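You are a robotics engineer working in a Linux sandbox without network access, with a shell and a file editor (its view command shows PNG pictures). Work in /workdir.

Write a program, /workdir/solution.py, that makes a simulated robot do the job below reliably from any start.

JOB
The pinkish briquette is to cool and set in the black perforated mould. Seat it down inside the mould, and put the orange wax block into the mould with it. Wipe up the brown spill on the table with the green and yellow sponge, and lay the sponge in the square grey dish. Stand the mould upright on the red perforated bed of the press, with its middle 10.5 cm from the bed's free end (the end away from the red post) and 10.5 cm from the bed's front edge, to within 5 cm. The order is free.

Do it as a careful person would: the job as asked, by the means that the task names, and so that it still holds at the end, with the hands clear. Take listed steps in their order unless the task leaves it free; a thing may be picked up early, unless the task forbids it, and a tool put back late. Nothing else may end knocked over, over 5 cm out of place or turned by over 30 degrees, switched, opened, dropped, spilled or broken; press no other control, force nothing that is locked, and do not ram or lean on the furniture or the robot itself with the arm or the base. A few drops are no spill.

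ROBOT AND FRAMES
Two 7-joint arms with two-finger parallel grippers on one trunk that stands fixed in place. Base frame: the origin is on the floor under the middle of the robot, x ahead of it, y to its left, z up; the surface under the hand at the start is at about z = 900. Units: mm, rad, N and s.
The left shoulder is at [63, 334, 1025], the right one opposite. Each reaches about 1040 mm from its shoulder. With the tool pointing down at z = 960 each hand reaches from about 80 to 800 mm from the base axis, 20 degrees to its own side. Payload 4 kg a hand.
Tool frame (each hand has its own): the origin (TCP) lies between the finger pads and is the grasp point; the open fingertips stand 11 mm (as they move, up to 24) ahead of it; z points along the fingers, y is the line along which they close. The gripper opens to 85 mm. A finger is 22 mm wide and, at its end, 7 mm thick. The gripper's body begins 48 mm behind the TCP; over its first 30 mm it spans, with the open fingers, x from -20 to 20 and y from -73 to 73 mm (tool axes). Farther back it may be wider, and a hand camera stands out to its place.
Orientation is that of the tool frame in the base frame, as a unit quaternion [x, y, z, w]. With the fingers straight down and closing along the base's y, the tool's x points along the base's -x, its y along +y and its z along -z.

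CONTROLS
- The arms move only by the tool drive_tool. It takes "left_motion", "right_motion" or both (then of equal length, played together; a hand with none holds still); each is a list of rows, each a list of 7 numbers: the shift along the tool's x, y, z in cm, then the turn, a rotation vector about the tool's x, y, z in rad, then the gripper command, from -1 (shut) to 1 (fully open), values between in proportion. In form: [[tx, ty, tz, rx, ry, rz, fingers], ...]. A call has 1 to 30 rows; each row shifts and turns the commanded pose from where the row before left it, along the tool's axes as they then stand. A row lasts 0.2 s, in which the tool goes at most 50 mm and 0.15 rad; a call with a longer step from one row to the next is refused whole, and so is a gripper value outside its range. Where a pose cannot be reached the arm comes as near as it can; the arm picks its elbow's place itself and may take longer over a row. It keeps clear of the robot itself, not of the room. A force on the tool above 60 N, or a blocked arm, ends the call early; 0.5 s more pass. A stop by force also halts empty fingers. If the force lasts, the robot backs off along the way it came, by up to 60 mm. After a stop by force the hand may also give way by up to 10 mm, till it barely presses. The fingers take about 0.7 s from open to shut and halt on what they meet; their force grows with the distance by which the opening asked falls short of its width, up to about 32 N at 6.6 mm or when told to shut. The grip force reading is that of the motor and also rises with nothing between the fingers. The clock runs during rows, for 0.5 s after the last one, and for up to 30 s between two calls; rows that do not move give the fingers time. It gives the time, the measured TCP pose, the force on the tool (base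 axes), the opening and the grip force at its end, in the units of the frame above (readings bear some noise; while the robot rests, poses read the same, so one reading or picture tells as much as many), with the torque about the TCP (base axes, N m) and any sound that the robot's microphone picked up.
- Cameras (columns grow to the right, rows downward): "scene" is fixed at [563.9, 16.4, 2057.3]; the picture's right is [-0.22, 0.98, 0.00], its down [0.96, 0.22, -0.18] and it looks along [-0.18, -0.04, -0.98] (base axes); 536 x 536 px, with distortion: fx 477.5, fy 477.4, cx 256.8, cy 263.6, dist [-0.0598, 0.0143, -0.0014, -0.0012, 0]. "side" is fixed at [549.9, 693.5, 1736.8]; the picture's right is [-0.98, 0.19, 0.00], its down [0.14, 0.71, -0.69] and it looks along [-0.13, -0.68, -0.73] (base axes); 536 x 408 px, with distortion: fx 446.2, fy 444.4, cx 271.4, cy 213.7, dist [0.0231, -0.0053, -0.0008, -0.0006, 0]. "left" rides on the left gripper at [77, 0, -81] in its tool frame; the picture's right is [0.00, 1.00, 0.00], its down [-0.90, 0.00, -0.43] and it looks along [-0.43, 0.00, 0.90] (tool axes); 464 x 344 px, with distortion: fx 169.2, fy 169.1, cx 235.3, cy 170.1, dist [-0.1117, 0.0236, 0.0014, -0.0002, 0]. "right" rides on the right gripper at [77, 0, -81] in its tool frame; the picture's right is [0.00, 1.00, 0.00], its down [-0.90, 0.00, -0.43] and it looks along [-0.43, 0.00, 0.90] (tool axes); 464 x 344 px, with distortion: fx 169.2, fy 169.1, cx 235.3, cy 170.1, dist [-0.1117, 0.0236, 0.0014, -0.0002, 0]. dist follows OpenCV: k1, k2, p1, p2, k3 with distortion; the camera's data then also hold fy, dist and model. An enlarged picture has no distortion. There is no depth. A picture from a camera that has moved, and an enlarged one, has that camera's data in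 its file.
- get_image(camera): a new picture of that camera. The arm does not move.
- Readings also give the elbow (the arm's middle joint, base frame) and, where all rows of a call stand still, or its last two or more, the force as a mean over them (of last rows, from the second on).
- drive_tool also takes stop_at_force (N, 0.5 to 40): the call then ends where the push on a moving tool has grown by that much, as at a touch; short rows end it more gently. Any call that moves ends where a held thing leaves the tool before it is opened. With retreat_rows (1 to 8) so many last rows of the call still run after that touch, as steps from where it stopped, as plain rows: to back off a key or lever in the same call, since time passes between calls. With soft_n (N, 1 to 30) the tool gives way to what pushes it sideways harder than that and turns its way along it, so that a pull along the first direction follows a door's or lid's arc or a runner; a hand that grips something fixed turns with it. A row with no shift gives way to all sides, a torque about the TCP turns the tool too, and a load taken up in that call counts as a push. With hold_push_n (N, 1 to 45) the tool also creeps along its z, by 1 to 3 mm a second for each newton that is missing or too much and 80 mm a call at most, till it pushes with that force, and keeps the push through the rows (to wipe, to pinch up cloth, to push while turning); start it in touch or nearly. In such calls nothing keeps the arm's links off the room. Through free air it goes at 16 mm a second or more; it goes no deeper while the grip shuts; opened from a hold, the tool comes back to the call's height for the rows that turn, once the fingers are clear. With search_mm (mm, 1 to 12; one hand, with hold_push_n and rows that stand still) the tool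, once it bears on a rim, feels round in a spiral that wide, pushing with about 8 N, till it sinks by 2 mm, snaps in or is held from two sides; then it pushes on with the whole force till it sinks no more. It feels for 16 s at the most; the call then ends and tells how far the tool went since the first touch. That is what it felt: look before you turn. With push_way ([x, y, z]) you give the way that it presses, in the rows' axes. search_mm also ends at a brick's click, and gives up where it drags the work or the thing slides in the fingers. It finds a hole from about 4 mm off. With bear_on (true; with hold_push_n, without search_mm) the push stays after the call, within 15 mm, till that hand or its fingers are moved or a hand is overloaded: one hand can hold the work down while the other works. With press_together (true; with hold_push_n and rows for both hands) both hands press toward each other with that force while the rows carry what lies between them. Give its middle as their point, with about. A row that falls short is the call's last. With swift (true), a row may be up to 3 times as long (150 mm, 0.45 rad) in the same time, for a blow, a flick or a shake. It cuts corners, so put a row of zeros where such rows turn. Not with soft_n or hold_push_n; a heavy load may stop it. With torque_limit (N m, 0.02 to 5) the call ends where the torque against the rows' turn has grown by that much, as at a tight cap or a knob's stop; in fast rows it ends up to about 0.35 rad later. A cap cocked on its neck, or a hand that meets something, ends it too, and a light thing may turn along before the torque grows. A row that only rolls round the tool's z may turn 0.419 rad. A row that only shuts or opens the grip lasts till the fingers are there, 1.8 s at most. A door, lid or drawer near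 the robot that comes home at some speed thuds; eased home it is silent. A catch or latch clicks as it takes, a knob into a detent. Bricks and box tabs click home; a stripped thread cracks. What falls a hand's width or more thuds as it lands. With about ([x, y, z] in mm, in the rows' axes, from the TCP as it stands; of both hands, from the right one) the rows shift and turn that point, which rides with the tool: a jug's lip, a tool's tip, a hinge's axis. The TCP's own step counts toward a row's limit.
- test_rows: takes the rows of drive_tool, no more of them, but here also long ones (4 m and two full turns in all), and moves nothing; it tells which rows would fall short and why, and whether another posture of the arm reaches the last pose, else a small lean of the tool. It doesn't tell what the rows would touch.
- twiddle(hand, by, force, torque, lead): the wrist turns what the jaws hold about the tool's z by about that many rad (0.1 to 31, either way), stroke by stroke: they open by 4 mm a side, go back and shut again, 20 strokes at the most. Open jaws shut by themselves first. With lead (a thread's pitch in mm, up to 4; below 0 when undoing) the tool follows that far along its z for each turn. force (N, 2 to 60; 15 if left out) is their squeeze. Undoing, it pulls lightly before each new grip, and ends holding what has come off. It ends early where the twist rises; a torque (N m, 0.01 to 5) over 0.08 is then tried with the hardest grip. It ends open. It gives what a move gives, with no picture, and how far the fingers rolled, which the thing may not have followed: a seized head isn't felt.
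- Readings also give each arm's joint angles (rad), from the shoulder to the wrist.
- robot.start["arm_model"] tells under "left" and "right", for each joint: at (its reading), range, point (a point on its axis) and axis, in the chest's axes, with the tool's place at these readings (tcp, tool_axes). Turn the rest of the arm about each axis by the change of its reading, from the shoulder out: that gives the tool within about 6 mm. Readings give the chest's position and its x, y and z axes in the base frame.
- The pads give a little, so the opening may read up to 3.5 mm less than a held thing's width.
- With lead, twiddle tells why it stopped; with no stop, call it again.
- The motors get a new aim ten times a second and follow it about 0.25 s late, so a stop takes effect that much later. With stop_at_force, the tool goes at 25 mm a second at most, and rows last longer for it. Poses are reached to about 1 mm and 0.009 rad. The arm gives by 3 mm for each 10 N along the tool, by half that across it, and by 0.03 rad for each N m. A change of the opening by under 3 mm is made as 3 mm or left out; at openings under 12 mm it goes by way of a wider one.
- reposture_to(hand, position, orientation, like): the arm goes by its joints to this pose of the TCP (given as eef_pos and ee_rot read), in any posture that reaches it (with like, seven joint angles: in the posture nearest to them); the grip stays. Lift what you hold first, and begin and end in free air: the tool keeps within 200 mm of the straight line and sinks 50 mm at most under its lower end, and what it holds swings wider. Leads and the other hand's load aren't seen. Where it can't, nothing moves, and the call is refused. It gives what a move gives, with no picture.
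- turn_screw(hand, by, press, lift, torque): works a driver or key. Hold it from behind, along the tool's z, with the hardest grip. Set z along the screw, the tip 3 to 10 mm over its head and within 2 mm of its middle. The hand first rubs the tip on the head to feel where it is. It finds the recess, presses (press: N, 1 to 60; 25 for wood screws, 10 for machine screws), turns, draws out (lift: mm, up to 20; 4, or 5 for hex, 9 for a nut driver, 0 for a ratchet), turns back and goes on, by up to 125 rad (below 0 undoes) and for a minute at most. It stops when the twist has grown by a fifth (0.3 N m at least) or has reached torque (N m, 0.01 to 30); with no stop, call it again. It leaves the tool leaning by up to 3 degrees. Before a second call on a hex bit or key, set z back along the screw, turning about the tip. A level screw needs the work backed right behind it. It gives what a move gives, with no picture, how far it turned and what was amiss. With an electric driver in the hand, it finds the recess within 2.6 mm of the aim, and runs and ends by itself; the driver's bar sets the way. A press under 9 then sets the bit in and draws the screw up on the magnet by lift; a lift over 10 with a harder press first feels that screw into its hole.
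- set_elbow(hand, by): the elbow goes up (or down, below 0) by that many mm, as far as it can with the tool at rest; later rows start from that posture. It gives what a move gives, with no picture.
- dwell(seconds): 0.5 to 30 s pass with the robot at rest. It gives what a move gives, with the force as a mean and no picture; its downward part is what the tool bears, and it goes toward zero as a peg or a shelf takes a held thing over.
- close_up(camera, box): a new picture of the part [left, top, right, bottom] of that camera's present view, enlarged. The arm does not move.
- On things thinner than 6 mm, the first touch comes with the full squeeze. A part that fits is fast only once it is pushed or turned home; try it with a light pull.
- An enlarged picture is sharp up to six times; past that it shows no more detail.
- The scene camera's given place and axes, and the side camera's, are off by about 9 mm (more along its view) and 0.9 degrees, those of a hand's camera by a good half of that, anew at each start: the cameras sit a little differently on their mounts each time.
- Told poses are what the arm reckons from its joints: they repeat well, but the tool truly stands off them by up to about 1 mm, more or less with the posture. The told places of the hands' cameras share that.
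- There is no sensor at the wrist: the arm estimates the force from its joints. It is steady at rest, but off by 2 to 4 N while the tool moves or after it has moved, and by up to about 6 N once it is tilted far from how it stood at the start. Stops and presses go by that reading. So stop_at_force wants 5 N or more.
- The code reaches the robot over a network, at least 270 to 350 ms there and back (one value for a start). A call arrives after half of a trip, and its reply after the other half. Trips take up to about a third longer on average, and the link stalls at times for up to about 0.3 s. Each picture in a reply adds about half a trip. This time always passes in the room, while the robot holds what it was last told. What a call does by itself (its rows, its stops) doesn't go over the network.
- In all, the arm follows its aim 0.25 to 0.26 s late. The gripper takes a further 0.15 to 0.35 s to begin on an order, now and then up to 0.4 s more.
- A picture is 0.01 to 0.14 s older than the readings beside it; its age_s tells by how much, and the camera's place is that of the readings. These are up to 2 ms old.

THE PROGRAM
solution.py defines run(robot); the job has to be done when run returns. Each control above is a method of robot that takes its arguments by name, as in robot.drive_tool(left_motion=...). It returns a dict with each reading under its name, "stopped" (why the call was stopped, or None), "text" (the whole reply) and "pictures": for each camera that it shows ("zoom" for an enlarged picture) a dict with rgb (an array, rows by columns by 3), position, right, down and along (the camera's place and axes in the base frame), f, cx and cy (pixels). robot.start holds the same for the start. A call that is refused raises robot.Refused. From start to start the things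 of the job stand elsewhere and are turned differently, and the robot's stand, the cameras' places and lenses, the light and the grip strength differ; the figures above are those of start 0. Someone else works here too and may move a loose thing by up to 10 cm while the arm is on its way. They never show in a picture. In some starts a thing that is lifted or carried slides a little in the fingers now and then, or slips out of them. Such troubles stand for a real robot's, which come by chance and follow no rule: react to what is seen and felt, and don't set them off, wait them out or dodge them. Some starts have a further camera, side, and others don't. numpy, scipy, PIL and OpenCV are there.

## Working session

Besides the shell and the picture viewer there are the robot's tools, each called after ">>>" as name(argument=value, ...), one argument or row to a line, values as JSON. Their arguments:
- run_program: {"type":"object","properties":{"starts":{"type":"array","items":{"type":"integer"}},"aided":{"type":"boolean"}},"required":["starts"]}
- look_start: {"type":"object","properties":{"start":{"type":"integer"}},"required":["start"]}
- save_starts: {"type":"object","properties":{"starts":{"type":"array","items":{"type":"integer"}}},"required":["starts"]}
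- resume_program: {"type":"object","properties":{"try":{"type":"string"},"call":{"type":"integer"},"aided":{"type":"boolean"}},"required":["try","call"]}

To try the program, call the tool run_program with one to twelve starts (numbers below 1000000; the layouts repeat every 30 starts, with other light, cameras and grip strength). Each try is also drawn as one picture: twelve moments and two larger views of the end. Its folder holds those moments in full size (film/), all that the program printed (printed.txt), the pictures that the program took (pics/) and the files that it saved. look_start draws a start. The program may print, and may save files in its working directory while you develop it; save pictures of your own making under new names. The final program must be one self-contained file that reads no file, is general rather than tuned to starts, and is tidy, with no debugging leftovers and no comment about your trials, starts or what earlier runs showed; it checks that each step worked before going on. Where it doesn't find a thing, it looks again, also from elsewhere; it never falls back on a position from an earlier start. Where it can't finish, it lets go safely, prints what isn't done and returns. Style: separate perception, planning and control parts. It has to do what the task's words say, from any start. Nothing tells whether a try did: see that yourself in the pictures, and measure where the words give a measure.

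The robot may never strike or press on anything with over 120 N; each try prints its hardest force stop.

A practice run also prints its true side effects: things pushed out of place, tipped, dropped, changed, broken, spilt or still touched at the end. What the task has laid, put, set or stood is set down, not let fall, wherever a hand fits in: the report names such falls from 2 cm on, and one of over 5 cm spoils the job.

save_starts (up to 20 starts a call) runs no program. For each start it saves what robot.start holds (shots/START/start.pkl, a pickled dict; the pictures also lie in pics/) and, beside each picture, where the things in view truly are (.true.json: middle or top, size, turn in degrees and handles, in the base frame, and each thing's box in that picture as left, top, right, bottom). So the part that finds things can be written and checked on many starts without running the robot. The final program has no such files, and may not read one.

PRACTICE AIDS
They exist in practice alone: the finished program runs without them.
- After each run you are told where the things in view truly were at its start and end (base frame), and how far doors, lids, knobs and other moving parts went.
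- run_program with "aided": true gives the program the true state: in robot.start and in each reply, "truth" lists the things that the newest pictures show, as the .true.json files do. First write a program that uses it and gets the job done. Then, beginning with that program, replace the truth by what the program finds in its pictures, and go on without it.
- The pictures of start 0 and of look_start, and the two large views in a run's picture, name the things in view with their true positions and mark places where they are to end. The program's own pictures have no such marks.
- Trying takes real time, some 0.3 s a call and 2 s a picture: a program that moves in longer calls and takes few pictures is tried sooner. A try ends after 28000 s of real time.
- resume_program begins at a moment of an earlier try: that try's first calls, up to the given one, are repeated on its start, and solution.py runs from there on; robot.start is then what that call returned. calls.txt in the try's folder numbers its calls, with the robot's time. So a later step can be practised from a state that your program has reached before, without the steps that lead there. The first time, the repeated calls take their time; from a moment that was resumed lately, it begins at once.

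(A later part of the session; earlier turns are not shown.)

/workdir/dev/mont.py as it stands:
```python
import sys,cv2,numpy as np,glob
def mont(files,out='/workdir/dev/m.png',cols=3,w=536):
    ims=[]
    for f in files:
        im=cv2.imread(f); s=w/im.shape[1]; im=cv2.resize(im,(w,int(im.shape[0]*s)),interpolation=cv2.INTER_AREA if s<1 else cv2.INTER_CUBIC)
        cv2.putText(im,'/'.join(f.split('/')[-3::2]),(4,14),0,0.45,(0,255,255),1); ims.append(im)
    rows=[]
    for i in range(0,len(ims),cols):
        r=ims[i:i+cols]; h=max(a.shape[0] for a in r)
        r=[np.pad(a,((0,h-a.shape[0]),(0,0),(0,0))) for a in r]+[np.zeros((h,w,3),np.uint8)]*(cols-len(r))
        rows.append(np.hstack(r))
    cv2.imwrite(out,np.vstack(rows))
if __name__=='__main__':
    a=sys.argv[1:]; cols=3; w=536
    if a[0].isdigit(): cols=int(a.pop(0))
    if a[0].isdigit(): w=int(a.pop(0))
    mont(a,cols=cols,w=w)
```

>>> resume_program(
  try="004_start16",
  call=58,
  aided=true,
)

```text
start 16: the program ran to its end; ended at 161 s after 34 calls; force stops 0; side effects: sponge was laid on the spill, not wiped over it; picture: runs/005_start16/film.png
truly, at the start (base frame, mm): wet paper briquette middle [490.0, 320.0, 928.0], turned 0.0 degrees; briquette mould middle [500.0, 80.0, 950.0], turned 0.0 degrees; wax block middle [590.0, 250.0, 911.0], turned -90.0 degrees; sponge middle [527.0, -274.0, 916.0]; clip dish middle [724.0, -367.0, 912.0], turned -57.0 degrees; press loading bed top [780.0, 155.0, 945.0], turned -90.0 degrees; briquette press ram middle [780.0, -95.0, 1092.0], slid to 0.0 (shut -2.0, open 50.0)
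truly, at the end (base frame, mm): wet paper briquette middle [518.0, 78.0, 932.0], turned 0.0 degrees; briquette mould middle [498.0, 78.0, 950.0], turned 0.0 degrees; wax block middle [590.0, 250.0, 911.0], turned -90.0 degrees; sponge middle [527.0, -274.0, 916.0]; clip dish middle [724.0, -367.0, 912.0], turned -57.0 degrees; press loading bed top [780.0, 155.0, 945.0], turned -90.0 degrees; briquette press ram middle [780.0, -95.0, 1092.0], slid to 0.0 (shut -2.0, open 50.0); briquette press lever middle [780.0, 90.0, 1324.0], turned to -0.0 degrees (shut 0.0, open 38.0); pulp wad middle [745.0, 455.0, 952.0], turned -83.0 degrees; rubber glove middle [610.0, 513.0, 1028.0], its own corners [[647.0, 567.0, 973.0], [655.0, 469.0, 973.0], [585.0, 480.0, 952.0], [574.0, 558.0, 975.0]], 35% lying open
truly, parts that move: briquette press ram slides from -2 (shut) to 50 (open) mm: 0 at the start, 0 to 0 on the way, 0 at the end; briquette press lever turns from 0 (shut) to 38 (open) degrees: -0 at the start, -0 to -0 on the way, -0 at the end
5, -0.36, 0.21] open 24.8 0.0 q [0.529, 0.653, 0.143, 1.117, -0.091, 1.377, 1.168] []
t=130.8 left  move err [ 0.7 -0.2  0.6] 0.006 p [ 566.7   78.8 1060.6] F [-0.3, -1.9, -0.9] T [0.06, -0.18, 0.07] open 24.8 0.1 q [0.52, 0.639, 0.138, 0.908, -0.08, 1.6, 1.154] []
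[519.  77.] 0.0
t=132.9 left  move err [ 0.   0.5 -0.6] 0.003 p [ 565.    77.5 1059.4] F [-0.9, 0.3, -1.5] T [0.06, -0.04, 0.04] open 24.8 0.1 q [0.738, 0.937, 0.284, 0.468, 0.243, 2.025, 1.11] []
t=136.6 left  move err [-0.6 -1.  -0.3] 0.003 p [564.4  76.  989.7] F [0.1, -0.8, 0.0] T [-0.03, 0.05, 0.24] open 24.8 0.0 q [0.763, 0.927, 0.264, 0.719, 0.23, 1.805, 1.021] []
t=138.2 left  rest p [564.6  76.1 990.1] F [0.08, -0.74, 0.03] T [-0.03, 0.06, 0.25] open 24.8 0.1 q [0.763, 0.925, 0.264, 0.719, 0.23, 1.805, 1.021] []
t=140.2 left  grip 0.0 p [565.3  76.1 990.1] F [1.29, -1.72, -0.42] T [0.14, -0.03, 0.2] open 4.0 24.4 q [0.763, 0.925, 0.265, 0.719, 0.23, 1.803, 1.019] []
t=141.6 left  grip 0.0 p [565.3  76.1 990.1] F [2.19, -2.23, -0.64] T [0.19, -0.03, 0.21] open 4.0 23.6 q [0.763, 0.925, 0.265, 0.719, 0.23, 1.803, 1.019] []
t=144.1 left  move err [-0.2  1.5 -0.2] 0.009 p [ 564.8   78.5 1009.8] F [0.1, -1.2, -17.8] T [0.23, -0.73, 0.11] open 4.4 24.9 q [0.754, 0.923, 0.264, 0.661, 0.237, 1.864, 1.045] []
t=145.8 left  rest p [ 564.8   78.3 1009.8] F [-0.03, -0.98, -18.32] T [0.25, -0.77, 0.08] open 4.4 24.4 q [0.754, 0.923, 0.264, 0.66, 0.237, 1.864, 1.045] []
{'name': 'briquette mould', 'centre': [499.0, 80.0, 969.0], 'size': [136.0, 196.0, 100.0], 'yaw': 0.0, 'tilt': 1, 'foot_top_z': [917.0, 1020.0], 'handles': [[439.0, 80.0, 998.0]]}
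{'name': 'briquette mould', 'centre': [499.0, 80.0, 969.0], 'size': [136.0, 196.0, 100.0], 'yaw': 0.0, 'tilt': 1, 'foot_top_z': [917.0, 1020.0], 'handles': [[439.0, 80.0, 998.0]]}
t=155.0 left  move err [-0.3 -1.   1.2] 0.004 p [564.7  76.  991.2] F [0.8, -1.1, -15.9] T [0.18, -0.48, 0.3] open 4.0 24.4 q [0.757, 0.932, 0.258, 0.702, 0.232, 1.82, 1.026] []
t=156.6 left  rest p [564.3  76.5 991.1] F [0.16, -0.88, -15.96] T [0.06, -0.57, 0.24] open 4.0 24.4 q [0.757, 0.93, 0.258, 0.705, 0.232, 1.819, 1.025] []
t=159.2 left  grip 25.0 p [564.6  75.7 990. ] F [-0.01, -1.31, -2.11] T [-0.18, 0.0, 0.21] open 24.8 0.0 q [0.761, 0.922, 0.257, 0.724, 0.234, 1.798, 1.019] []
t=160.6 left  move err [ 0.1  0.1 -0.1] 0.004 p [ 565.1   77.1 1059.9] F [-0.1, -0.9, -1.8] T [0.15, 0.2, 0.04] open 24.8 0.1 q [0.735, 0.927, 0.262, 0.482, 0.253, 2.012, 1.107] []
[518.  78.] 0.0
```

```bash
cd /workdir; cat runs/005_start16/printed.txt | cut -c1-230 | head -16;  python3 dev/mont.py $(ls runs/005_start16/pics/*zoom.png | grep -v 000_ | sort)
```

```text
[520.  79.] 0.0
t=99.4 left  grip 25.0 p [ 298.7  299.3 1199.6] F [-0.93, -0.98, -0.74] T [0.05, -0.06, 0.04] open 24.4 0.0 q [0.36, -0.166, 0.182, 1.513, 0.03, 1.792, 1.398] []
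t=102.3 left  move err [ 1.3  0.3 -0.9] 0.003 p [ 567.3   79.3 1059.1] F [-1.8, -1.5, -0.9] T [-0.05, -0.11, -0.02] open 24.8 0.1 q [0.51, 0.641, 0.122, 0.909, -0.073, 1.597, 1.159] []
t=106.1 left  move err [-0.4  1.6  0.6] 0.010 p [565.6  80.6 988.6] F [-2.4, -1.3, -0.3] T [0.16, -0.31, 0.32] open 24.4 0.0 q [0.511, 0.653, 0.11, 1.114, -0.068, 1.382, 1.154] []
t=107.7 left  rest p [565.6  80.6 989.1] F [-2.34, -1.26, -0.2] T [0.16, -0.31, 0.31] open 24.4 0.1 q [0.511, 0.653, 0.11, 1.114, -0.068, 1.382, 1.154] []
t=109.8 left  grip 0.0 p [566.1  80.7 989.1] F [-0.51, -0.54, -0.11] T [0.03, -0.19, 0.23] open 4.0 23.9 q [0.511, 0.653, 0.11, 1.114, -0.066, 1.381, 1.154] []
t=111.2 left  grip 0.0 p [566.1  80.7 989.1] F [0.91, 0.18, -0.06] T [0.05, -0.2, 0.23] open 4.0 24.2 q [0.511, 0.651, 0.11, 1.114, -0.066, 1.381, 1.154] []
t=113.3 left  move err [ 0.3  0.1 -1.9] 0.006 p [ 566.3   79.1 1008.1] F [-3.5, -0.1, -17.3] T [0.04, -1.49, 0.02] open 4.0 24.6 q [0.513, 0.641, 0.108, 1.073, -0.061, 1.426, 1.147] []
t=115.7 left  rest p [ 565.    78.4 1009.6] F [-1.3, -0.45, -16.93] T [0.24, -0.82, -0.06] open 4.0 24.0 q [0.511, 0.648, 0.106, 1.054, -0.065, 1.449, 1.147] []
{'name': 'briquette mould', 'centre': [499.0, 77.0, 970.0], 'size': [136.0, 196.0, 100.0], 'yaw': 0.0, 'tilt': 1, 'foot_top_z': [919.0, 1021.0], 'handles': [[438.0, 77.0, 999.0]]}
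{'name': 'briquette mould', 'centre': [499.0, 77.0, 970.0], 'size': [136.0, 196.0, 100.0], 'yaw': 0.0, 'tilt': 1, 'foot_top_z': [919.0, 1021.0], 'handles': [[438.0, 77.0, 999.0]]}
t=125.1 left  move err [-0.2  0.3  1.8] 0.006 p [565.8  79.3 989.8] F [0.0, -3.2, -13.6] T [0.49, -0.56, 0.14] open 4.0 24.2 q [0.527, 0.66, 0.145, 1.098, -0.094, 1.4, 1.169] []
t=126.8 left  rest p [565.8  79.3 989.7] F [-0.44, -2.66, -12.89] T [0.42, -0.46, 0.16] open 4.0 23.6 q [0.527, 0.661, 0.143, 1.098, -0.094, 1.4, 1.169] []
t=129.3 left  grip 25.0 p [565.5  79.2 988.4] F [-2.28, -0.58, -2.2] T [-0.05, -0.36, 0.21] open 24.8 0.0 q [0.529, 0.653, 0.143, 1.117, -0.091, 1.377, 1.168] []
t=130.8 left  move err [ 0.7 -0.2  0.6] 0.006 p [ 566.7   78.8 1060.6] F [-0.3, -1.9, -0.9] T [0.06, -0.18, 0.07] open 24.8 0.1 q [0.52, 0.639, 0.138, 0.908, -0.08, 1.6, 1.154] []
[519.  77.] 0.0
```

View /workdir/dev/m.png

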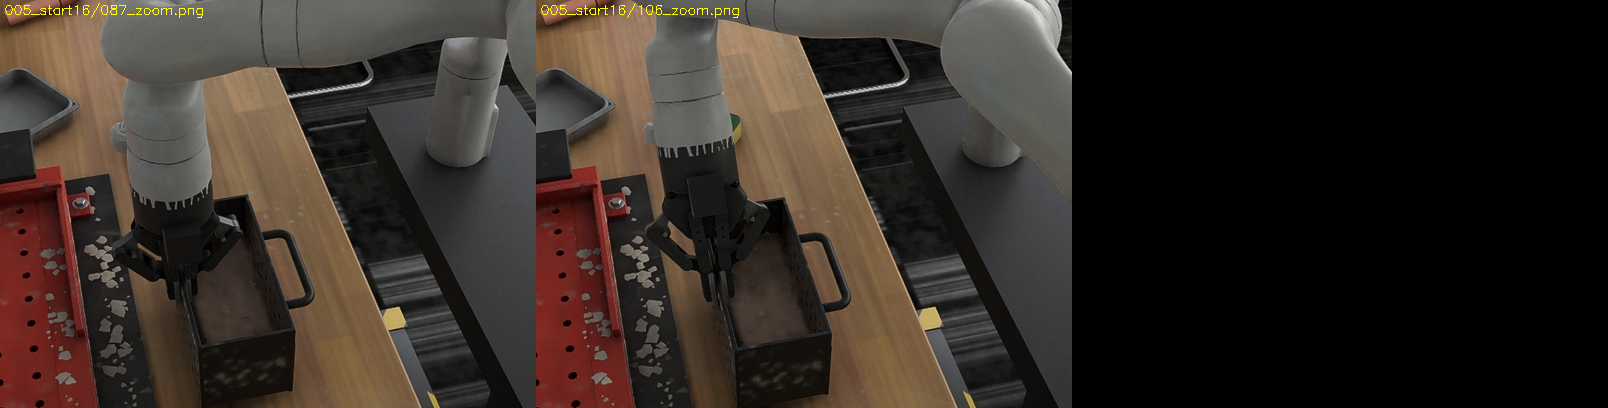

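```bash
cd /workdir; cat > dev/lib1.py <<'E'
import numpy as np, cv2, pickle
from scipy.spatial.transform import Rotation as Rot
np.set_printoptions(precision=1, suppress=True, linewidth=160)
DOWN=np.diag([-1.,1,-1])
def Rz(a): return Rot.from_rotvec([0,0,a]).as_matrix()
def down(yaw, tilt=0.0):
    return Rz(np.radians(yaw))@DOWN@Rot.from_rotvec([0,np.radians(tilt),0]).as_matrix()
def u(a): return np.array([np.cos(np.radians(a)),np.sin(np.radians(a))])
class Arm:
    def __init__(s,robot,side):
        s.robot,s.side=robot,side; s.r=robot.start; s.g=float(np.clip(s.get('opening')/85*2-1,-1,1)); s.yaw=90.; s.sync()
    def sync(s):
        s.cp,s.cR=s.p,s.R
        y=s.cR[:,1]; a=np.degrees(np.arctan2(-y[0],y[1])); s.yaw=a+360*round((s.yaw-a)/360)
        M=down(s.yaw).T@s.cR; s.tilt=np.degrees(np.arctan2(M[0,2],M[2,2]))
    @property
    def p(s): return np.array(s.r[s.side+'_eef_pos'])
    @property
    def R(s): return Rot.from_quat(s.r[s.side+'_ee_rot']).as_matrix()
    def get(s,k): return s.r.get(s.side+'_'+k)
    def drive(s,rows,**kw):
        s.r=s.robot.drive_tool(**{s.side+'_motion':[[float(v) for v in r] for r in rows]},**kw)
        if s.r['stopped']: print('  STOP',s.r['stopped'][:200])
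        for l in s.r['text'].split('\n'):
            if not l.startswith(('left_','right_','t:','chest','left joints allow','right joints allow','stopped')): print('   >>',l[:300])
        return s.r['stopped']
    def move(s,p=None,yaw=None,tilt=None,step=40,rstep=7.5,tag='',**kw):
        p=s.cp if p is None else np.array(p,float); yaw=s.yaw if yaw is None else yaw; tilt=s.tilt if tilt is None else tilt
        n=int(max(1,np.ceil(np.linalg.norm(p-s.cp)/step),np.ceil(np.hypot(yaw-s.yaw,tilt-s.tilt)/rstep)))
        a=np.r_[s.cp,s.yaw,s.tilt]; b=np.r_[p,yaw,tilt]
        W=[a+(b-a)*(i+1)/n for i in range(n)]
        st=None
        for i in range(0,n,30):
            rows=[]
            for w in W[i:i+30]:
                R=down(w[3],w[4]); rows.append([*(s.cR.T@(w[:3]-s.cp)/10),*Rot.from_matrix(s.cR.T@R).as_rotvec(),s.g]); s.cp,s.cR,s.yaw,s.tilt=w[:3],R,w[3],w[4]
            st=s.drive(rows,**kw)
            if st or 'hold_push_n' in kw: s.sync()
            if st: break
        s.show(tag+' move err %s %.3f'%(s.p-p,np.linalg.norm(Rot.from_matrix(s.R.T@down(yaw,tilt)).as_rotvec())))
        return st
    def grip(s,mm,n=2,tag=''):
        s.g=float(np.clip(mm/85*2-1,-1,1)); s.drive([[0,0,0,0,0,0,s.g]]*n); s.show(tag+' grip %.1f'%mm)
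    def rest(s,tag=''):
        s.drive([[0,0,0,0,0,0,s.g]]*3); s.show(tag+' rest')
    def show(s,tag):
        print('t=%.1f'%s.r['t'],s.side[0],tag,'p',s.p,'F',s.get('mean force') or s.get('wrist_force'),'T',s.get('wrist_torque'),'open',s.get('opening'),s.get('grasp_force'),'q',np.round(s.get('joint angles'),1))
def truth(robot,name,cams=('scene','side','left','right')):
  for cam in cams:
    r=robot.get_image(camera=cam)
    for t in r['truth']:
        if name in t['name']:
            print('     truth',{k:v for k,v in t.items() if k in('name','centre','yaw','tilt','corners','top_z')}); return t
def proj(pic,P):
    d=np.atleast_2d(P)-pic['position']
    x=d@pic['right']/(d@pic['along']); y=d@pic['down']/(d@pic['along'])
    if 'dist' in pic:
        k1,k2,p1,p2,k3=pic['dist']; r2=x*x+y*y; k=1+k1*r2+k2*r2*r2
        x,y=x*k+2*p1*x*y+p2*(r2+2*x*x), y*k+p1*(r2+2*y*y)+2*p2*x*y
    return np.c_[pic['f']*x+pic['cx'],pic.get('fy',pic['f'])*y+pic['cy']]
def zoom(robot,cam,P,half=60):
    pic=robot.start['pictures'][cam]
    u,v=proj(pic,np.array(P,float))[0]
    h,w=pic['rgb'].shape[:2]
    return robot.close_up(camera=cam,box=[int(max(0,u-half)),int(max(0,v-half)),int(min(w,u+half)),int(min(h,v+half))])
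def body(t):
    c=np.array(t['centre'][:2]); d=-u(t['yaw'])
    return c-20*d, t['yaw'], d
def near(a,ref,per=180): return a+per*round((ref-a)/per)
def sponge(t):
    c=np.array(t['corners'])[:,:2]; e=[c[1]-c[0],c[2]-c[1]]; e=max(e,key=np.linalg.norm)
    return np.array(t['centre'][:2]),np.degrees(np.arctan2(e[1],e[0]))
E
cat > dev/e4.py <<'E'
def run(robot):
    L=Arm(robot,'left'); R=Arm(robot,'right')
    T={t['name']:t for t in robot.start['truth']}
    bed=np.array(T['press loading bed']['top'])
    R.move([330,-400,1200],yaw=60)
    b=T['wet paper briquette']
    L.move([*b['centre'][:2],1130],near(90+b['yaw'],100))
    for k in range(2):
        b=truth(robot,'wet',('left','scene'))
        L.move([*b['centre'][:2],1040-k*50],near(90+b['yaw'],100))
    b=truth(robot,'wet',('left','scene'))
    L.move([*b['centre'][:2],990],near(90+b['yaw'],100))
    L.move([*b['centre'][:2],960],step=5,stop_at_force=8)
    L.grip(0)
    L.move([*b['centre'][:2],1080],step=25); L.rest()
    c,yaw,d=body(truth(robot,'mould'))
    L.move([*c,1080],near(90+yaw,135),step=25)
    truth(robot,'wet',('left','scene'))
    c,yaw,d=body(truth(robot,'mould',('left','scene')))
    L.move([*c,1075],near(90+yaw,135))
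    L.move([*c,1010],step=5,stop_at_force=6)
    L.grip(85)
    L.move([*c,1100])
    truth(robot,'wet',('left','scene'))
    w=truth(robot,'wax')
    L.grip(65)
    L.move([*w['centre'][:2],1100],near(w['yaw'],100))
    w=truth(robot,'wax',('left','scene'))
    L.move([*w['centre'][:2],1000],near(w['yaw'],100))
    w=truth(robot,'wax',('left','scene'))
    L.move([*w['centre'][:2],960],near(w['yaw'],100))
    L.move([*w['centre'][:2],926],step=5,stop_at_force=8)
    L.grip(0)
    L.move([*w['centre'][:2],1060],step=25)
    c,yaw,d=body(truth(robot,'mould'))
    L.move([*(c+10*d),1060],near(yaw,135),step=25)
    c,yaw,d=body(truth(robot,'mould',('left','scene')))
    L.move([*(c+10*d),1050],near(yaw,135),step=25)
    L.move([*(c+10*d),985],step=5,stop_at_force=6)
    L.grip(50)
    L.move([*(c+10*d),1100])
    truth(robot,'wax',('left','scene'))
    c,yaw,d=body(truth(robot,'mould',('left','scene')))
    L.grip(22)
    gy=near(90+yaw,140)
    L.move([*(c-46*d),1060],gy,25)
    c,yaw,d=body(truth(robot,'mould',('left','scene')))
    gy=near(90+yaw,140)
    L.move([*(c-46*d),1040],gy,25)
    L.move([*(c-46*d),990],step=5,stop_at_force=8)
    L.grip(0)
    L.move([*(c-46*d),1055],step=15); L.rest()
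    truth(robot,'mould',('left','scene'))
    off=(Rz(np.radians(180-gy))[:2,:2]@(-46*d))
    mid=np.array([bed[0]-260,100])
    L.move([*(mid+off),1055],180,step=20,rstep=4)
    L.move([*(bed[:2]+off),1055],180,step=20)
    truth(robot,'mould',('left','scene'))
    robot.get_image(camera='side')
    L.move([*(bed[:2]+off),1025],step=4,stop_at_force=20)
    L.grip(22)
    L.move([*(bed[:2]+off-[30,0]),1100])
    L.move([350,300,1200],180,0)
    L.move([300,420,1200],135,0)
    truth(robot,'mould',('scene',))
    # sponge
    sp=bed[:2]+[-305,-265]
    zoom(robot,'scene',[*sp,900],50)
    c,a=sponge(truth(robot,'sponge'))
    R.move([*c,1080],near(a,90))
    c,a=sponge(truth(robot,'sponge',('right','scene')))
    R.move([*c,1000],near(a,90))
    c,a=sponge(truth(robot,'sponge',('right','scene')))
    R.move([*c,970],near(a,90))
    R.move([*c,930],step=5,stop_at_force=8)
    R.grip(54); R.grip(48)
    R.move([*c,990],step=25); R.rest()
    truth(robot,'sponge',('right','scene'))
    R.move([*sp,990],90,step=25)
    R.move([*(sp+[-50,0]),945],90,step=25)
    R.move([*(sp+[-50,0]),915],step=3,stop_at_force=5); R.rest()
    zoom(robot,'side',[*sp,900],50)
    R.move([*(sp+[50,0]),R.cp[2]],step=10,hold_push_n=6)
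    zoom(robot,'side',[*sp,900],50)
    R.move([*(sp+[-50,0]),R.cp[2]],step=10,hold_push_n=6)
    R.move([*(sp+[-50,0]),990])
    zoom(robot,'side',[*sp,900],50)
    truth(robot,'sponge',('right','scene'))
    t=truth(robot,'dish')
    R.move([*t['centre'][:2],990],near(t['yaw'],110,90),step=25)
    t=truth(robot,'dish',('right','scene'))
    R.move([*t['centre'][:2],970],near(t['yaw'],110,90),step=25)
    R.move([*t['centre'][:2],925],step=4,stop_at_force=5)
    R.grip(72)
    R.move([*t['centre'][:2],1100])
    R.move([330,-400,1200],yaw=60)
    zoom(robot,'scene',[*sp,900],50)
E
cat dev/lib1.py dev/e4.py > solution.py
```

```text
(no output)
```

>>> run_program(
  starts=[0,16],
  aided=true,
)

```text
start 0: the program ran to its end; ended at 147 s after 92 calls; force stops 0; side effects: sponge was laid on the spill, not wiped over it; picture: runs/006_start0/film.png
truly, at the start (base frame, mm): wet paper briquette middle [287.0, 326.0, 928.0], turned -7.0 degrees; briquette mould middle [401.0, 49.0, 950.0], turned -94.0 degrees; wax block middle [490.0, 250.0, 911.0], turned -90.0 degrees; sponge middle [273.0, -99.0, 916.0]; clip dish middle [516.0, -374.0, 912.0], turned 11.0 degrees; press loading bed top [680.0, 155.0, 945.0], turned -90.0 degrees; briquette press ram middle [680.0, -95.0, 1092.0], slid to 0.0 (shut -2.0, open 50.0); briquette press lever middle [680.0, 90.0, 1324.0], turned to -0.0 degrees (shut 0.0, open 38.0); rubber glove middle [510.0, 513.0, 1028.0], its own corners [[547.0, 567.0, 973.0], [555.0, 469.0, 973.0], [485.0, 480.0, 952.0], [474.0, 558.0, 975.0]], 35% lying open
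truly, at the end (base frame, mm): wet paper briquette middle [679.0, 154.0, 977.0], turned 91.0 degrees; briquette mould middle [679.0, 174.0, 995.0], turned -90.0 degrees; wax block middle [679.0, 163.0, 1017.0], turned -90.0 degrees; sponge middle [255.0, -96.0, 916.0]; clip dish middle [516.0, -374.0, 912.0], turned 11.0 degrees; rubber glove middle [510.0, 513.0, 1028.0], its own corners [[547.0, 567.0, 973.0], [555.0, 469.0, 973.0], [485.0, 480.0, 952.0], [474.0, 558.0, 975.0]], 35% lying open; rubber glove middle [545.0, 642.0, 1026.0], its own corners [[546.0, 695.0, 979.0], [490.0, 617.0, 981.0], [545.0, 589.0, 959.0], [592.0, 654.0, 942.0]], 32% lying open; pulp wad middle [615.0, 550.0, 952.0], turned -54.0 degrees; pulp wad middle [645.0, 455.0, 952.0], turned -83.0 degrees
truly, parts that move: briquette press ram slides from -2 (shut) to 50 (open) mm: 0 at the start, 0 to 0 on the way, 0 at the end; briquette press lever turns from 0 (shut) to 38 (open) degrees: -0 at the start, -0 to -0 on the way, -0 at the end
ow's line, as far along as the tool got
t=123.5 r  move err [70.3 49.5  6.4] 0.233 p [395.3 -60.5 921.4] F [-0.2, 0.1, 0.1] T [0.02, 0.05, -0.01] open 48.4 0.1 q [ 3.  -1.   1.5  1.8  1.   1.5  2.9]
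t=125.1 r  rest p [395.3 -60.5 921.4] F [-0.15, 0.32, -0.38] T [0.0, 0.06, -0.01] open 48.4 0.0 q [ 3.  -1.   1.5  1.8  1.   1.5  2.9]
t=127.8 r  move err [-0.6  2.8 -0.2] 0.006 p [ 424.4 -107.2  921.2] F [-1.8, 5.3, 6.7] T [-0.17, 0.14, -0.26] open 48.9 1.8 q [ 2.8 -1.   1.5  1.8  1.   1.5  3. ]
t=131.4 r  move err [ 2.4 -1.7 -0.2] 0.010 p [ 327.4 -111.7  921. ] F [3.4, 1.4, 4.4] T [-0.15, -0.01, -0.13] open 49.1 1.1 q [ 2.8 -0.9  1.4  2.1  1.   1.4  2.7]
t=132.7 r  move err [-1.4 -0.2 -2.5] 0.010 p [ 323.6 -110.2  987.5] F [0.2, 1.3, -2.8] T [-0.42, -0.05, -0.11] open 48.9 0.0 q [ 2.8 -0.9  1.3  1.9  0.8  1.5  2.8]
     truth {'name': 'sponge', 'centre': [255.0, -96.0, 916.0], 'corners': [[287.0, -139.0, 917.0], [282.0, -50.0, 903.0], [223.0, -52.0, 929.0], [227.0, -142.0, 929.0]], 'top_z': 932.0}
     truth {'name': 'clip dish', 'centre': [516.0, -374.0, 912.0], 'yaw': 11.0, 'tilt': 0}
   >> right hand out of reach, approached as far as the arm can: row 7 (row 7: joint 6, 7 at its end (1 is at the shoulder); short by 18.0 mm and 0.017 rad)
t=136.5 r  move err [-107.5  146.    -2.8] 0.240 p [ 408.5 -228.   987.2] F [0.6, 1.4, -2.0] T [-0.34, 0.16, -0.12] open 48.9 0.0 q [ 2.7 -1.3  0.9  1.9  1.1  2.   3.1]
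     truth {'name': 'clip dish', 'centre': [516.0, -374.0, 912.0], 'yaw': 11.0, 'tilt': 0}
t=138.1 r  move err [-107.7  146.5   -3.1] 0.240 p [ 408.3 -227.5  966.9] F [1.0, 0.0, -1.4] T [-0.13, 0.23, -0.01] open 48.9 0.0 q [ 2.7 -1.3  1.   1.9  1.1  2.   3.1]
t=141.3 r  move err [-107.4  146.3   -2.8] 0.240 p [ 408.6 -227.7  922.2] F [-0.1, 1.6, -0.6] T [-0.49, -0.05, -0.13] open 48.9 0.1 q [ 2.6 -1.4  1.1  2.   1.2  1.9  3.1]
t=142.9 r  grip 72.0 p [ 408.5 -227.6  922.2] F [-0.21, 1.78, -0.69] T [-0.51, -0.05, -0.13] open 72.4 0.1 q [ 2.6 -1.4  1.1  2.   1.2  1.9  3.1]
   >> right hand out of reach, approached as far as the arm can: row 3 (row 3: joint 6, 7 at its end (1 is at the shoulder); short by 33.0 mm and 0.0 rad)
t=144.5 r  move err [-108.3  147.3 -105.3] 0.240 p [ 407.7 -226.7  994.7] F [-0.6, 1.1, -3.8] T [-0.23, 0.01, -0.22] open 72.8 0.2 q [ 2.7 -1.3  0.9  1.8  1.1  2.   3.1]
t=146.5 r  move err [-109.1  191.7 -105.1] 0.242 p [ 220.9 -208.3 1094.9] F [-0.6, -0.6, -0.8] T [-0.02, 0.02, -0.04] open 72.8 0.0 q [ 2.3 -0.7  0.7  1.9  0.5  1.7  2.3]

start 16: the program ran to its end; ended at 150 s after 92 calls; force stops 0; side effects: sponge was laid on the spill, not wiped over it; picture: runs/006_start16/film.png
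truly, at the start (base frame, mm): wet paper briquette middle [490.0, 320.0, 928.0], turned 0.0 degrees; briquette mould middle [500.0, 80.0, 950.0], turned 0.0 degrees; wax block middle [590.0, 250.0, 911.0], turned -90.0 degrees; sponge middle [527.0, -274.0, 916.0]; clip dish middle [724.0, -367.0, 912.0], turned -57.0 degrees; press loading bed top [780.0, 155.0, 945.0], turned -90.0 degrees; briquette press ram middle [780.0, -95.0, 1092.0], slid to 0.0 (shut -2.0, open 50.0)
truly, at the end (base frame, mm): wet paper briquette middle [777.0, 156.0, 977.0], turned 90.0 degrees; briquette mould middle [777.0, 136.0, 995.0], turned 90.0 degrees; wax block middle [777.0, 146.0, 1017.0], turned 90.0 degrees; sponge middle [527.0, -274.0, 916.0]; clip dish middle [724.0, -367.0, 912.0], turned -57.0 degrees; rubber glove middle [610.0, 513.0, 1028.0], its own corners [[647.0, 567.0, 973.0], [655.0, 469.0, 973.0], [585.0, 480.0, 952.0], [574.0, 558.0, 975.0]], 35% lying open; rubber glove middle [645.0, 642.0, 1026.0], its own corners [[646.0, 695.0, 979.0], [590.0, 617.0, 981.0], [645.0, 589.0, 959.0], [692.0, 654.0, 942.0]], 32% lying open
truly, parts that move: briquette press ram slides from -2 (shut) to 50 (open) mm: 0 at the start, 0 to 0 on the way, 0 at the end; briquette press lever turns from 0 (shut) to 38 (open) degrees: -0 at the start, -0 to -0 on the way, -0 at the end
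 -1.4  1.3  0.7  1.6  2.3]
t=121.7 r  move err [  87.3 -136.6  115.1] 1.643 p [ 512.3 -246.6 1030.1] F [-0.1, -1.6, 2.5] T [0.19, 0.1, -0.04] open 48.0 0.0 q [-0.5  0.8 -1.4  1.4  0.8  1.6  2.2]
t=123.2 r  rest p [ 512.2 -246.4 1030.3] F [-0.1, -1.64, 2.47] T [0.19, 0.09, -0.04] open 48.0 0.0 q [-0.5  0.8 -1.4  1.4  0.8  1.6  2.2]
t=126.5 r  move err [ -19.8 -236.5   99.2] 1.643 p [ 505.2 -346.5 1014.2] F [0.6, 1.8, 1.7] T [-0.18, 0.17, 0.0] open 48.0 0.0 q [-0.8  0.8 -1.5  1.5  0.8  1.5  2.4]
t=132.9 r  move err [ -0.8  -0.3 -38.7] 0.003 p [ 424.2 -110.3  975.5] F [-1.1, -1.0, 2.3] T [0.13, -0.19, 0.14] open 48.0 0.1 q [-0.2  0.7 -1.3  1.7  0.7  1.3  1.9]
t=134.0 r  move err [-0.1 -0.3  0.8] 0.008 p [ 424.9 -110.3  990.8] F [0.6, 0.7, -0.2] T [-0.21, 0.06, -0.06] open 48.0 0.0 q [-0.2  0.7 -1.3  1.6  0.7  1.4  1.9]
     truth {'name': 'sponge', 'centre': [527.0, -274.0, 916.0], 'corners': [[581.0, -277.0, 917.0], [509.0, -223.0, 929.0], [473.0, -271.0, 903.0], [545.0, -325.0, 903.0]], 'top_z': 932.0}
     truth {'name': 'clip dish', 'centre': [724.0, -367.0, 912.0], 'yaw': -57.0, 'tilt': 0}
   >> right hand out of reach, approached as far as the arm can: row 9 (row 9: joint 6, 7 at its end (1 is at the shoulder); short by 21.0 mm and 0.122 rad)
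t=138.6 r  move err [-156.5  134.2    0.9] 1.159 p [ 567.5 -232.8  990.9] F [-0.1, -2.1, 1.6] T [0.23, 0.07, -0.19] open 48.0 0.1 q [-0.3  1.3 -2.   1.3  1.4  2.   3.1]
     truth {'name': 'clip dish', 'centre': [724.0, -367.0, 912.0], 'yaw': -57.0, 'tilt': 0}
t=140.2 r  move err [-156.5  134.7    1.6] 1.159 p [ 567.5 -232.3  971.6] F [0.0, -0.6, 1.4] T [-0.03, 0.2, 0.03] open 48.0 0.1 q [-0.4  1.3 -1.9  1.3  1.4  2.   3.1]
t=143.4 r  move err [-156.3  134.5    1.9] 1.161 p [ 567.7 -232.5  926.9] F [-1.4, 0.7, 2.4] T [0.02, -0.11, 0.04] open 48.0 0.2 q [-0.4  1.3 -1.8  1.4  1.3  1.8  3.1]
t=145.3 r  grip 72.0 p [ 567.7 -232.5  926.8] F [-1.35, 0.7, 2.35] T [0.01, -0.09, 0.02] open 72.0 0.0 q [-0.4  1.3 -1.8  1.4  1.3  1.8  3.1]
   >> right hand out of reach, approached as far as the arm can: row 3 (row 3: joint 6, 7 at its end (1 is at the shoulder); short by 31.0 mm and 0.0 rad)
t=146.7 r  move err [-157.2  135.4  -99.2] 1.161 p [ 566.8 -231.6 1000.8] F [-1.3, 0.1, -1.3] T [-0.13, -0.28, -0.03] open 72.0 0.0 q [-0.3  1.3 -2.   1.3  1.4  2.1  3.1]
t=149.8 r  move err [  50.1  518.1 -102.2] 1.169 p [ 380.1  118.1 1097.8] F [-0.3, 0.6, 0.4] T [-0.21, -0.06, -0.11] open 72.0 0.1 q [ 0.6  0.8 -1.3  0.8  0.9  1.9  1.6]
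```

```bash
cd /workdir; sed -i 's/yaw=60/yaw=-60/g; s/near(a,90)/near(a,-135)/g; s/,990\],90,/,990],-180,/; s/,945\],90,/,945],-180,/; s/near(t\[.yaw.\],110,90)/near(t["yaw"],-150,90)/g' dev/e4.py; sed -i 's/s.yaw=90.;/s.yaw=90. if side=="left" else -90.;/' dev/lib1.py; cat dev/lib1.py dev/e4.py > solution.py; grep -v truth runs/006_start16/printed.txt | cut -c1-200 | head -60
```

```text
   >> right hand out of reach, approached as far as the arm can: row 8 (row 8: joint 6, 7 at its end (1 is at the shoulder); short by 29.0 mm and 0.105 rad)
t=4.8 r  move err [ 6.2 60.  -2.1] 0.220 p [ 336.2 -340.  1197.9] F [-1.3, 0.8, 1.0] T [-0.1, -0.17, -0.03] open 85.2 0.1 q [-1.1  0.7 -2.2  1.4  0.6  2.1  3.1]
t=8.1 l  move err [-0.1  0.1  0. ] 0.005 p [ 489.9  320.1 1130. ] F [-2.1, -1.8, -0.4] T [0.05, -0.32, 0.26] open 85.2 0.1 q [ 0.2  0.3  0.3  1.3 -0.1  1.6  1.6]
t=10.1 l  move err [-0.4 -0.1 -0.1] 0.002 p [ 489.6  319.9 1039.9] F [-1.2, -1.3, -0.5] T [0.06, 0.03, 0.2] open 85.2 0.0 q [ 0.3  0.3  0.4  1.5 -0.1  1.3  1.7]
t=11.9 l  move err [ 0.2 -0.2  0.4] 0.002 p [490.2 319.8 990.4] F [-2.1, -1.2, -2.1] T [0.1, -0.12, 0.25] open 85.2 0.0 q [ 0.3  0.3  0.3  1.6 -0.1  1.2  1.7]
t=13.5 l  move err [0.2 0.  0.6] 0.004 p [490.2 320.  990.6] F [-2.02, -1.25, -2.53] T [0.12, -0.12, 0.26] open 85.2 0.0 q [ 0.3  0.3  0.3  1.6 -0.1  1.2  1.7]
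t=15.5 l  move err [0.2 0.4 0.3] 0.002 p [490.2 320.4 960.3] F [-2.4, 1.4, 0.3] T [-0.2, -0.22, 0.22] open 85.2 0.1 q [ 0.3  0.4  0.3  1.7 -0.1  1.1  1.7]
t=17.7 l  grip 0.0 p [489.7 320.1 960.4] F [-1.03, 0.68, 0.42] T [0.0, 0.2, 0.1] open 80.0 27.0 q [ 0.3  0.4  0.3  1.7 -0.1  1.1  1.7]
t=19.5 l  move err [ 0.3  0.2 -0.3] 0.003 p [ 490.3  320.2 1079.7] F [-1.8, -0.3, -7.8] T [-0.1, -0.13, -0.02] open 80.0 26.5 q [ 0.3  0.3  0.3  1.4 -0.1  1.4  1.6]
t=20.9 l  rest p [ 490.3  320.  1079.7] F [-2.27, -0.14, -6.78] T [-0.14, -0.21, -0.01] open 80.0 26.8 q [ 0.3  0.3  0.3  1.4 -0.1  1.4  1.6]
t=24.3 l  move err [-0.1  0.1  0. ] 0.002 p [ 519.9   80.1 1080. ] F [-0.6, -1.8, -7.9] T [0.06, -0.07, 0.08] open 80.0 27.0 q [ 0.6  0.5  0.2  1.1 -0.1  1.6  1.2]
t=26.3 l  move err [0.1 0.3 0.1] 0.000 p [ 520.1   80.3 1075.1] F [-0.1, 0.2, -9.3] T [-0.16, 0.03, 0.23] open 80.0 26.5 q [ 0.6  0.5  0.2  1.1 -0.1  1.6  1.2]
  STOP stopped in row 13 (left hand): the force on the tool changed by as much as was asked; the commanded pose now lies on the row's line, as far along as the tool got
t=30.0 l  move err [0.2 0.1 2.9] 0.003 p [ 520.2   80.1 1012.9] F [-3.0, -1.8, -6.5] T [0.24, -0.41, 0.36] open 80.0 26.9 q [ 0.6  0.5  0.2  1.2 -0.1  1.4  1.2]
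t=31.6 l  grip 85.0 p [ 520.2   80.1 1013. ] F [-1.49, -0.92, -2.41] T [-0.02, -0.09, 0.23] open 85.2 0.1 q [ 0.6  0.5  0.2  1.2 -0.1  1.4  1.2]
t=33.1 l  move err [0.1 0.3 0.4] 0.003 p [ 520.1   80.3 1100.4] F [-2.3, 0.7, -1.0] T [-0.15, -0.3, -0.1] open 85.2 0.0 q [ 0.6  0.5  0.2  1.  -0.1  1.6  1.2]
t=35.8 l  grip 65.0 p [ 519.7   80.2 1100.2] F [-2.54, 1.23, -1.19] T [-0.23, -0.31, -0.08] open 65.2 0.0 q [ 0.6  0.5  0.2  1.  -0.1  1.6  1.2]
t=37.6 l  move err [0.2 0.2 0.5] 0.002 p [ 590.2  250.2 1100.5] F [-1.8, 1.2, -1.7] T [-0.29, -0.19, 0.08] open 65.2 0.1 q [ 0.3  0.6  0.3  0.9 -0.2  1.7  1.5]
t=39.5 l  move err [-0.4  0.3  0.3] 0.003 p [ 589.6  250.3 1000.3] F [-1.1, 0.7, 0.8] T [-0.33, -0.06, 0.07] open 65.2 0.1 q [ 0.3  0.6  0.3  1.2 -0.1  1.4  1.5]
t=41.1 l  move err [ 0.2 -0.1  0.9] 0.003 p [590.2 249.9 960.9] F [-1.4, 0.6, -0.5] T [-0.14, -0.05, 0.04] open 65.2 0.1 q [ 0.3  0.6  0.3  1.3 -0.2  1.2  1.5]
t=43.3 l  move err [-0.2  0.4 -0.5] 0.003 p [589.8 250.4 925.5] F [-2.5, -0.3, 0.0] T [-0.05, -0.26, 0.21] open 65.2 0.0 q [ 0.3  0.6  0.3  1.4 -0.2  1.2  1.5]
t=45.2 l  grip 0.0 p [590.  250.1 927.3] F [-1.6, -0.83, 0.89] T [-0.02, -0.22, 0.04] open 34.8 26.2 q [ 0.3  0.6  0.3  1.4 -0.2  1.2  1.5]
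t=47.2 l  move err [-0.3  0.4 -0.9] 0.006 p [ 589.7  250.4 1059.1] F [0.4, -2.1, -2.1] T [0.21, 0.1, -0.07] open 34.8 26.9 q [ 0.3  0.6  0.3  1.1 -0.1  1.5  1.5]
t=51.0 l  move err [-0.6  0.  -0.9] 0.004 p [ 509.4   80.  1059.1] F [0.6, -1.2, -1.5] T [0.14, 0.2, -0.01] open 34.8 26.5 q [ 0.8  0.5  0.6  1.2 -0.3  1.5 -0.3]
t=52.5 l  move err [-0.5  0.3 -0.7] 0.007 p [ 509.5   80.3 1049.3] F [-1.9, -0.8, -0.8] T [0.01, -0.2, 0.03] open 34.8 27.2 q [ 0.8  0.5  0.6  1.2 -0.3  1.5 -0.3]
  STOP stopped in row 13 (left hand): the force on the tool changed by as much as was asked; the commanded pose now lies on the row's line, as far along as the tool got
t=56.3 l  move err [-0.3  0.1  3.3] 0.006 p [509.7  80.1 988.3] F [-0.7, 0.1, 0.7] T [-0.09, -0.04, 0.23] open 34.8 26.2 q [ 0.8  0.6  0.6  1.3 -0.3  1.3 -0.3]
t=57.9 l  grip 50.0 p [509.7  80.1 988.3] F [-0.72, 0.01, 0.41] T [-0.07, -0.03, 0.23] open 50.0 0.1 q [ 0.8  0.6  0.6  1.3 -0.3  1.3 -0.3]
t=59.4 l  move err [-0.3  0.9  0.1] 0.002 p [ 509.7   80.9 1100.1] F [-1.5, -0.3, 0.1] T [-0.05, 0.05, -0.06] open 50.0 0.1 q [ 0.8  0.5  0.6  1.  -0.3  1.6 -0.3]
t=62.1 l  grip 22.0 p [ 509.5   80.5 1099.7] F [-2.12, -1.69, 0.48] T [0.14, 0.0, -0.06] open 22.0 0.0 q [ 0.8  0.5  0.6  1.  -0.3  1.6 -0.3]
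t=65.5 l  move err [ 0.4  0.3 -0.3] 0.005 p [ 566.4   80.3 1059.7] F [-1.7, -0.2, -0.7] T [-0.08, -0.04, 0.18] open 22.0 0.2 q [ 0.3  0.5  0.1  1.2 -0.5  1.3  1.5]
t=67.1 l  move err [0.2 0.4 0.4] 0.006 p [ 566.2   80.4 1040.4] F [-0.4, -0.4, 1.0] T [-0.04, -0.02, 0.26] open 22.0 0.1 q [ 0.3  0.5  0.1  1.3 -0.5  1.3  1.5]
t=69.9 l  move err [ 0.2  0.2 -0.1] 0.005 p [566.2  80.2 989.9] F [-1.5, -1.1, 1.6] T [0.15, -0.02, 0.25] open 22.0 0.0 q [ 0.3  0.6  0.1  1.4 -0.5  1.2  1.6]
t=71.8 l  grip 0.0 p [566.5  80.2 990.4] F [-1.39, -1.4, 2.01] T [0.22, -0.12, 0.22] open 4.0 24.1 q [ 0.3  0.6  0.1  1.4 -0.5  1.2  1.6]
t=74.8 l  move err [-0.1  0.3  0. ] 0.008 p [ 565.9   80.3 1055. ] F [-1.4, -2.0, -16.3] T [0.14, -0.95, 0.17] open 4.4 24.4 q [ 0.3  0.5  0.1  1.2 -0.5  1.3  1.5]
t=76.3 l  rest p [ 565.8   80.3 1055.1] F [-1.22, -1.98, -16.44] T [0.13, -0.93, 0.16] open 4.4 24.7 q [ 0.3  0.5  0.1  1.2 -0.5  1.3  1.5]
t=82.4 l  move err [-1.1  0.7  0.1] 0.009 p [ 518.9  146.7 1055.1] F [-2.4, -2.2, -17.0] T [1.0, -0.18, 0.27] open 4.4 24.2 q [ 1.   0.2  0.6  1.7  0.1  0.9 -0.5]
t=86.2 l  move err [ -2.    1.1 -16.3] 0.024 p [ 778.   202.1 1038.7] F [-2.3, -1.2, -15.1] T [0.79, -0.25, 0.32] open 4.0 24.4 q [ 0.4  0.8  0.5  0.8 -0.3  1.2 -0. ]
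t=90.0 l  move err [-2.6  1.9 11.8] 0.014 p [ 777.4  202.9 1036.8] F [-3.4, 2.3, 1.2] T [0.51, 0.08, 0.04] open 4.0 24.6 q [ 0.4  0.8  0.5  0.9 -0.3  1.1 -0. ]
t=92.8 l  grip 22.0 p [ 778.   203.7 1036.3] F [-3.29, -0.9, -2.73] T [-0.1, -0.21, 0.14] open 22.0 0.2 q [ 0.4  0.8  0.5  0.9 -0.3  1.1 -0. ]
t=94.4 l  move err [-1.9  3.3 10.3] 0.016 p [ 748.1  204.3 1110.3] F [-1.5, -0.7, -0.5] T [-0.12, -0.23, 0.17] open 22.0 0.1 q [ 0.4  0.7  0.5  0.8 -0.3  1.3 -0.1]
t=97.6 l  move err [-2.9  2.8  8.6] 0.015 p [ 347.1  302.8 1208.6] F [-1.5, -0.6, -0.9] T [-0.03, -0.1, -0.11] open 22.0 0.1 q [ 0.6 -0.1  0.5  1.4  0.   1.8 -0.1]
t=99.7 l  move err [-3.   2.2  6.9] 0.013 p [ 297.   422.2 1206.9] F [-0.4, -2.2, -0.1] T [0.31, -0.17, 0.06] open 22.0 0.1 q [ 0.7 -0.2  0.8  1.5  0.1  1.8  0.9]
   >> right hand out of reach, approached as far as the arm can: row 1 (row 1: joint 6, 7 at its end (1 is at the shoulder); short by 16.0 mm and 0.087 rad)
t=102.4 r  move err [-186.2  -62.9  114. ] 1.642 p [ 340.8 -336.9 1194. ] F [0.2, 0.7, 0.3] T [-0.18, 0.08, 0.0] open 85.2 0.0 q [-1.   0.7 -2.2  1.4  0.6  2.1  3.1]
t=104.1 r  move err [-186.   -62.   113.9] 1.644 p [ 341.  -336.  1113.9] F [0.7, 0.1, 1.8] T [0.03, 0.14, 0.0] open 85.2 0.0 q [-1.1  0.8 -2.1  1.7  0.7  1.9  3. ]
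t=105.7 r  move err [-186.6  -63.4  113.9] 1.642 p [ 340.4 -337.4 1083.9] F [1.4, 0.3, 2.8] T [-0.04, 0.31, -0.06] open 85.2 0.1 q [-1.1  0.8 -2.1  1.8  0.7  1.8  3. ]
t=108.2 r  move err [-185.4  -62.6  114.2] 1.644 p [ 341.6 -336.6 1044.2] F [-1.5, -0.2, 1.9] T [0.03, -0.11, 0.03] open 85.2 0.0 q [-1.1  0.9 -2.1  1.9  0.7  1.7  2.9]
t=110.1 r  grip 54.0 p [ 341.5 -336.7 1044.4] F [-1.47, -0.13, 1.86] T [0.02, -0.1, 0.03] open 54.0 0.0 q [-1.1  0.9 -2.1  1.9  0.7  1.7  2.9]
t=111.5 r  grip 48.0 p [ 341.5 -336.6 1044.4] F [-1.45, -0.13, 1.86] T [0.0, -0.1, 0.04] open 48.0 0.0 q [-1.1  0.9 -2.1  1.9  0.7  1.7  2.9]
t=113.0 r  move err [-186.   -63.1  114.5] 1.644 p [ 341.  -337.1 1104.5] F [1.2, -0.6, -1.1] T [0.01, 0.14, -0.03] open 48.0 0.1 q [-1.1  0.8 -2.1  1.7  0.7  1.8  3. ]
t=114.5 r  rest p [ 341.  -337.  1104.2] F [1.15, -0.58, -1.12] T [0.01, 0.12, -0.03] open 48.0 0.2 q [-1.1  0.8 -2.1  1.7  0.7  1.8  3. ]
t=117.4 r  move err [  33.  -186.2  115.3] 1.647 p [ 508.  -296.2 1105.3] F [-1.1, 0.2, 0.5] T [-0.21, -0.2, -0.06] open 48.0 0.0 q [-0.6  0.7 -1.5  1.2  0.7  1.8  2.4]
t=118.9 r  move err [  86.7 -136.8  114.4] 1.643 p [ 511.7 -246.8 1059.4] F [1.4, -0.8, 1.2] T [0.07, 0.11, -0.05] open 48.0 0.1 q [-0.5  0.7 -1.4  1.3  0.7  1.6  2.3]
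t=121.7 r  move err [  87.3 -136.6  115.1] 1.643 p [ 512.3 -246.6 1030.1] F [-0.1, -1.6, 2.5] T [0.19, 0.1, -0.04] open 48.0 0.0 q [-0.5  0.8 -1.4  1.4  0.8  1.6  2.2]
t=123.2 r  rest p [ 512.2 -246.4 1030.3] F [-0.1, -1.64, 2.47] T [0.19, 0.09, -0.04] open 48.0 0.0 q [-0.5  0.8 -1.4  1.4  0.8  1.6  2.2]
t=126.5 r  move err [ -19.8 -236.5   99.2] 1.643 p [ 505.2 -346.5 1014.2] F [0.6, 1.8, 1.7] T [-0.18, 0.17, 0.0] open 48.0 0.0 q [-0.8  0.8 -1.5  1.5  0.8  1.5  2.4]
t=132.9 r  move err [ -0.8  -0.3 -38.7] 0.003 p [ 424.2 -110.3  975.5] F [-1.1, -1.0, 2.3] T [0.13, -0.19, 0.14] open 48.0 0.1 q [-0.2  0.7 -1.3  1.7  0.7  1.3  1.9]
t=134.0 r  move err [-0.1 -0.3  0.8] 0.008 p [ 424.9 -110.3  990.8] F [0.6, 0.7, -0.2] T [-0.21, 0.06, -0.06] open 48.0 0.0 q [-0.2  0.7 -1.3  1.6  0.7  1.4  1.9]
   >> right hand out of reach, approached as far as the arm can: row 9 (row 9: joint 6, 7 at its end (1 is at the shoulder); short by 21.0 mm and 0.122 rad)
```

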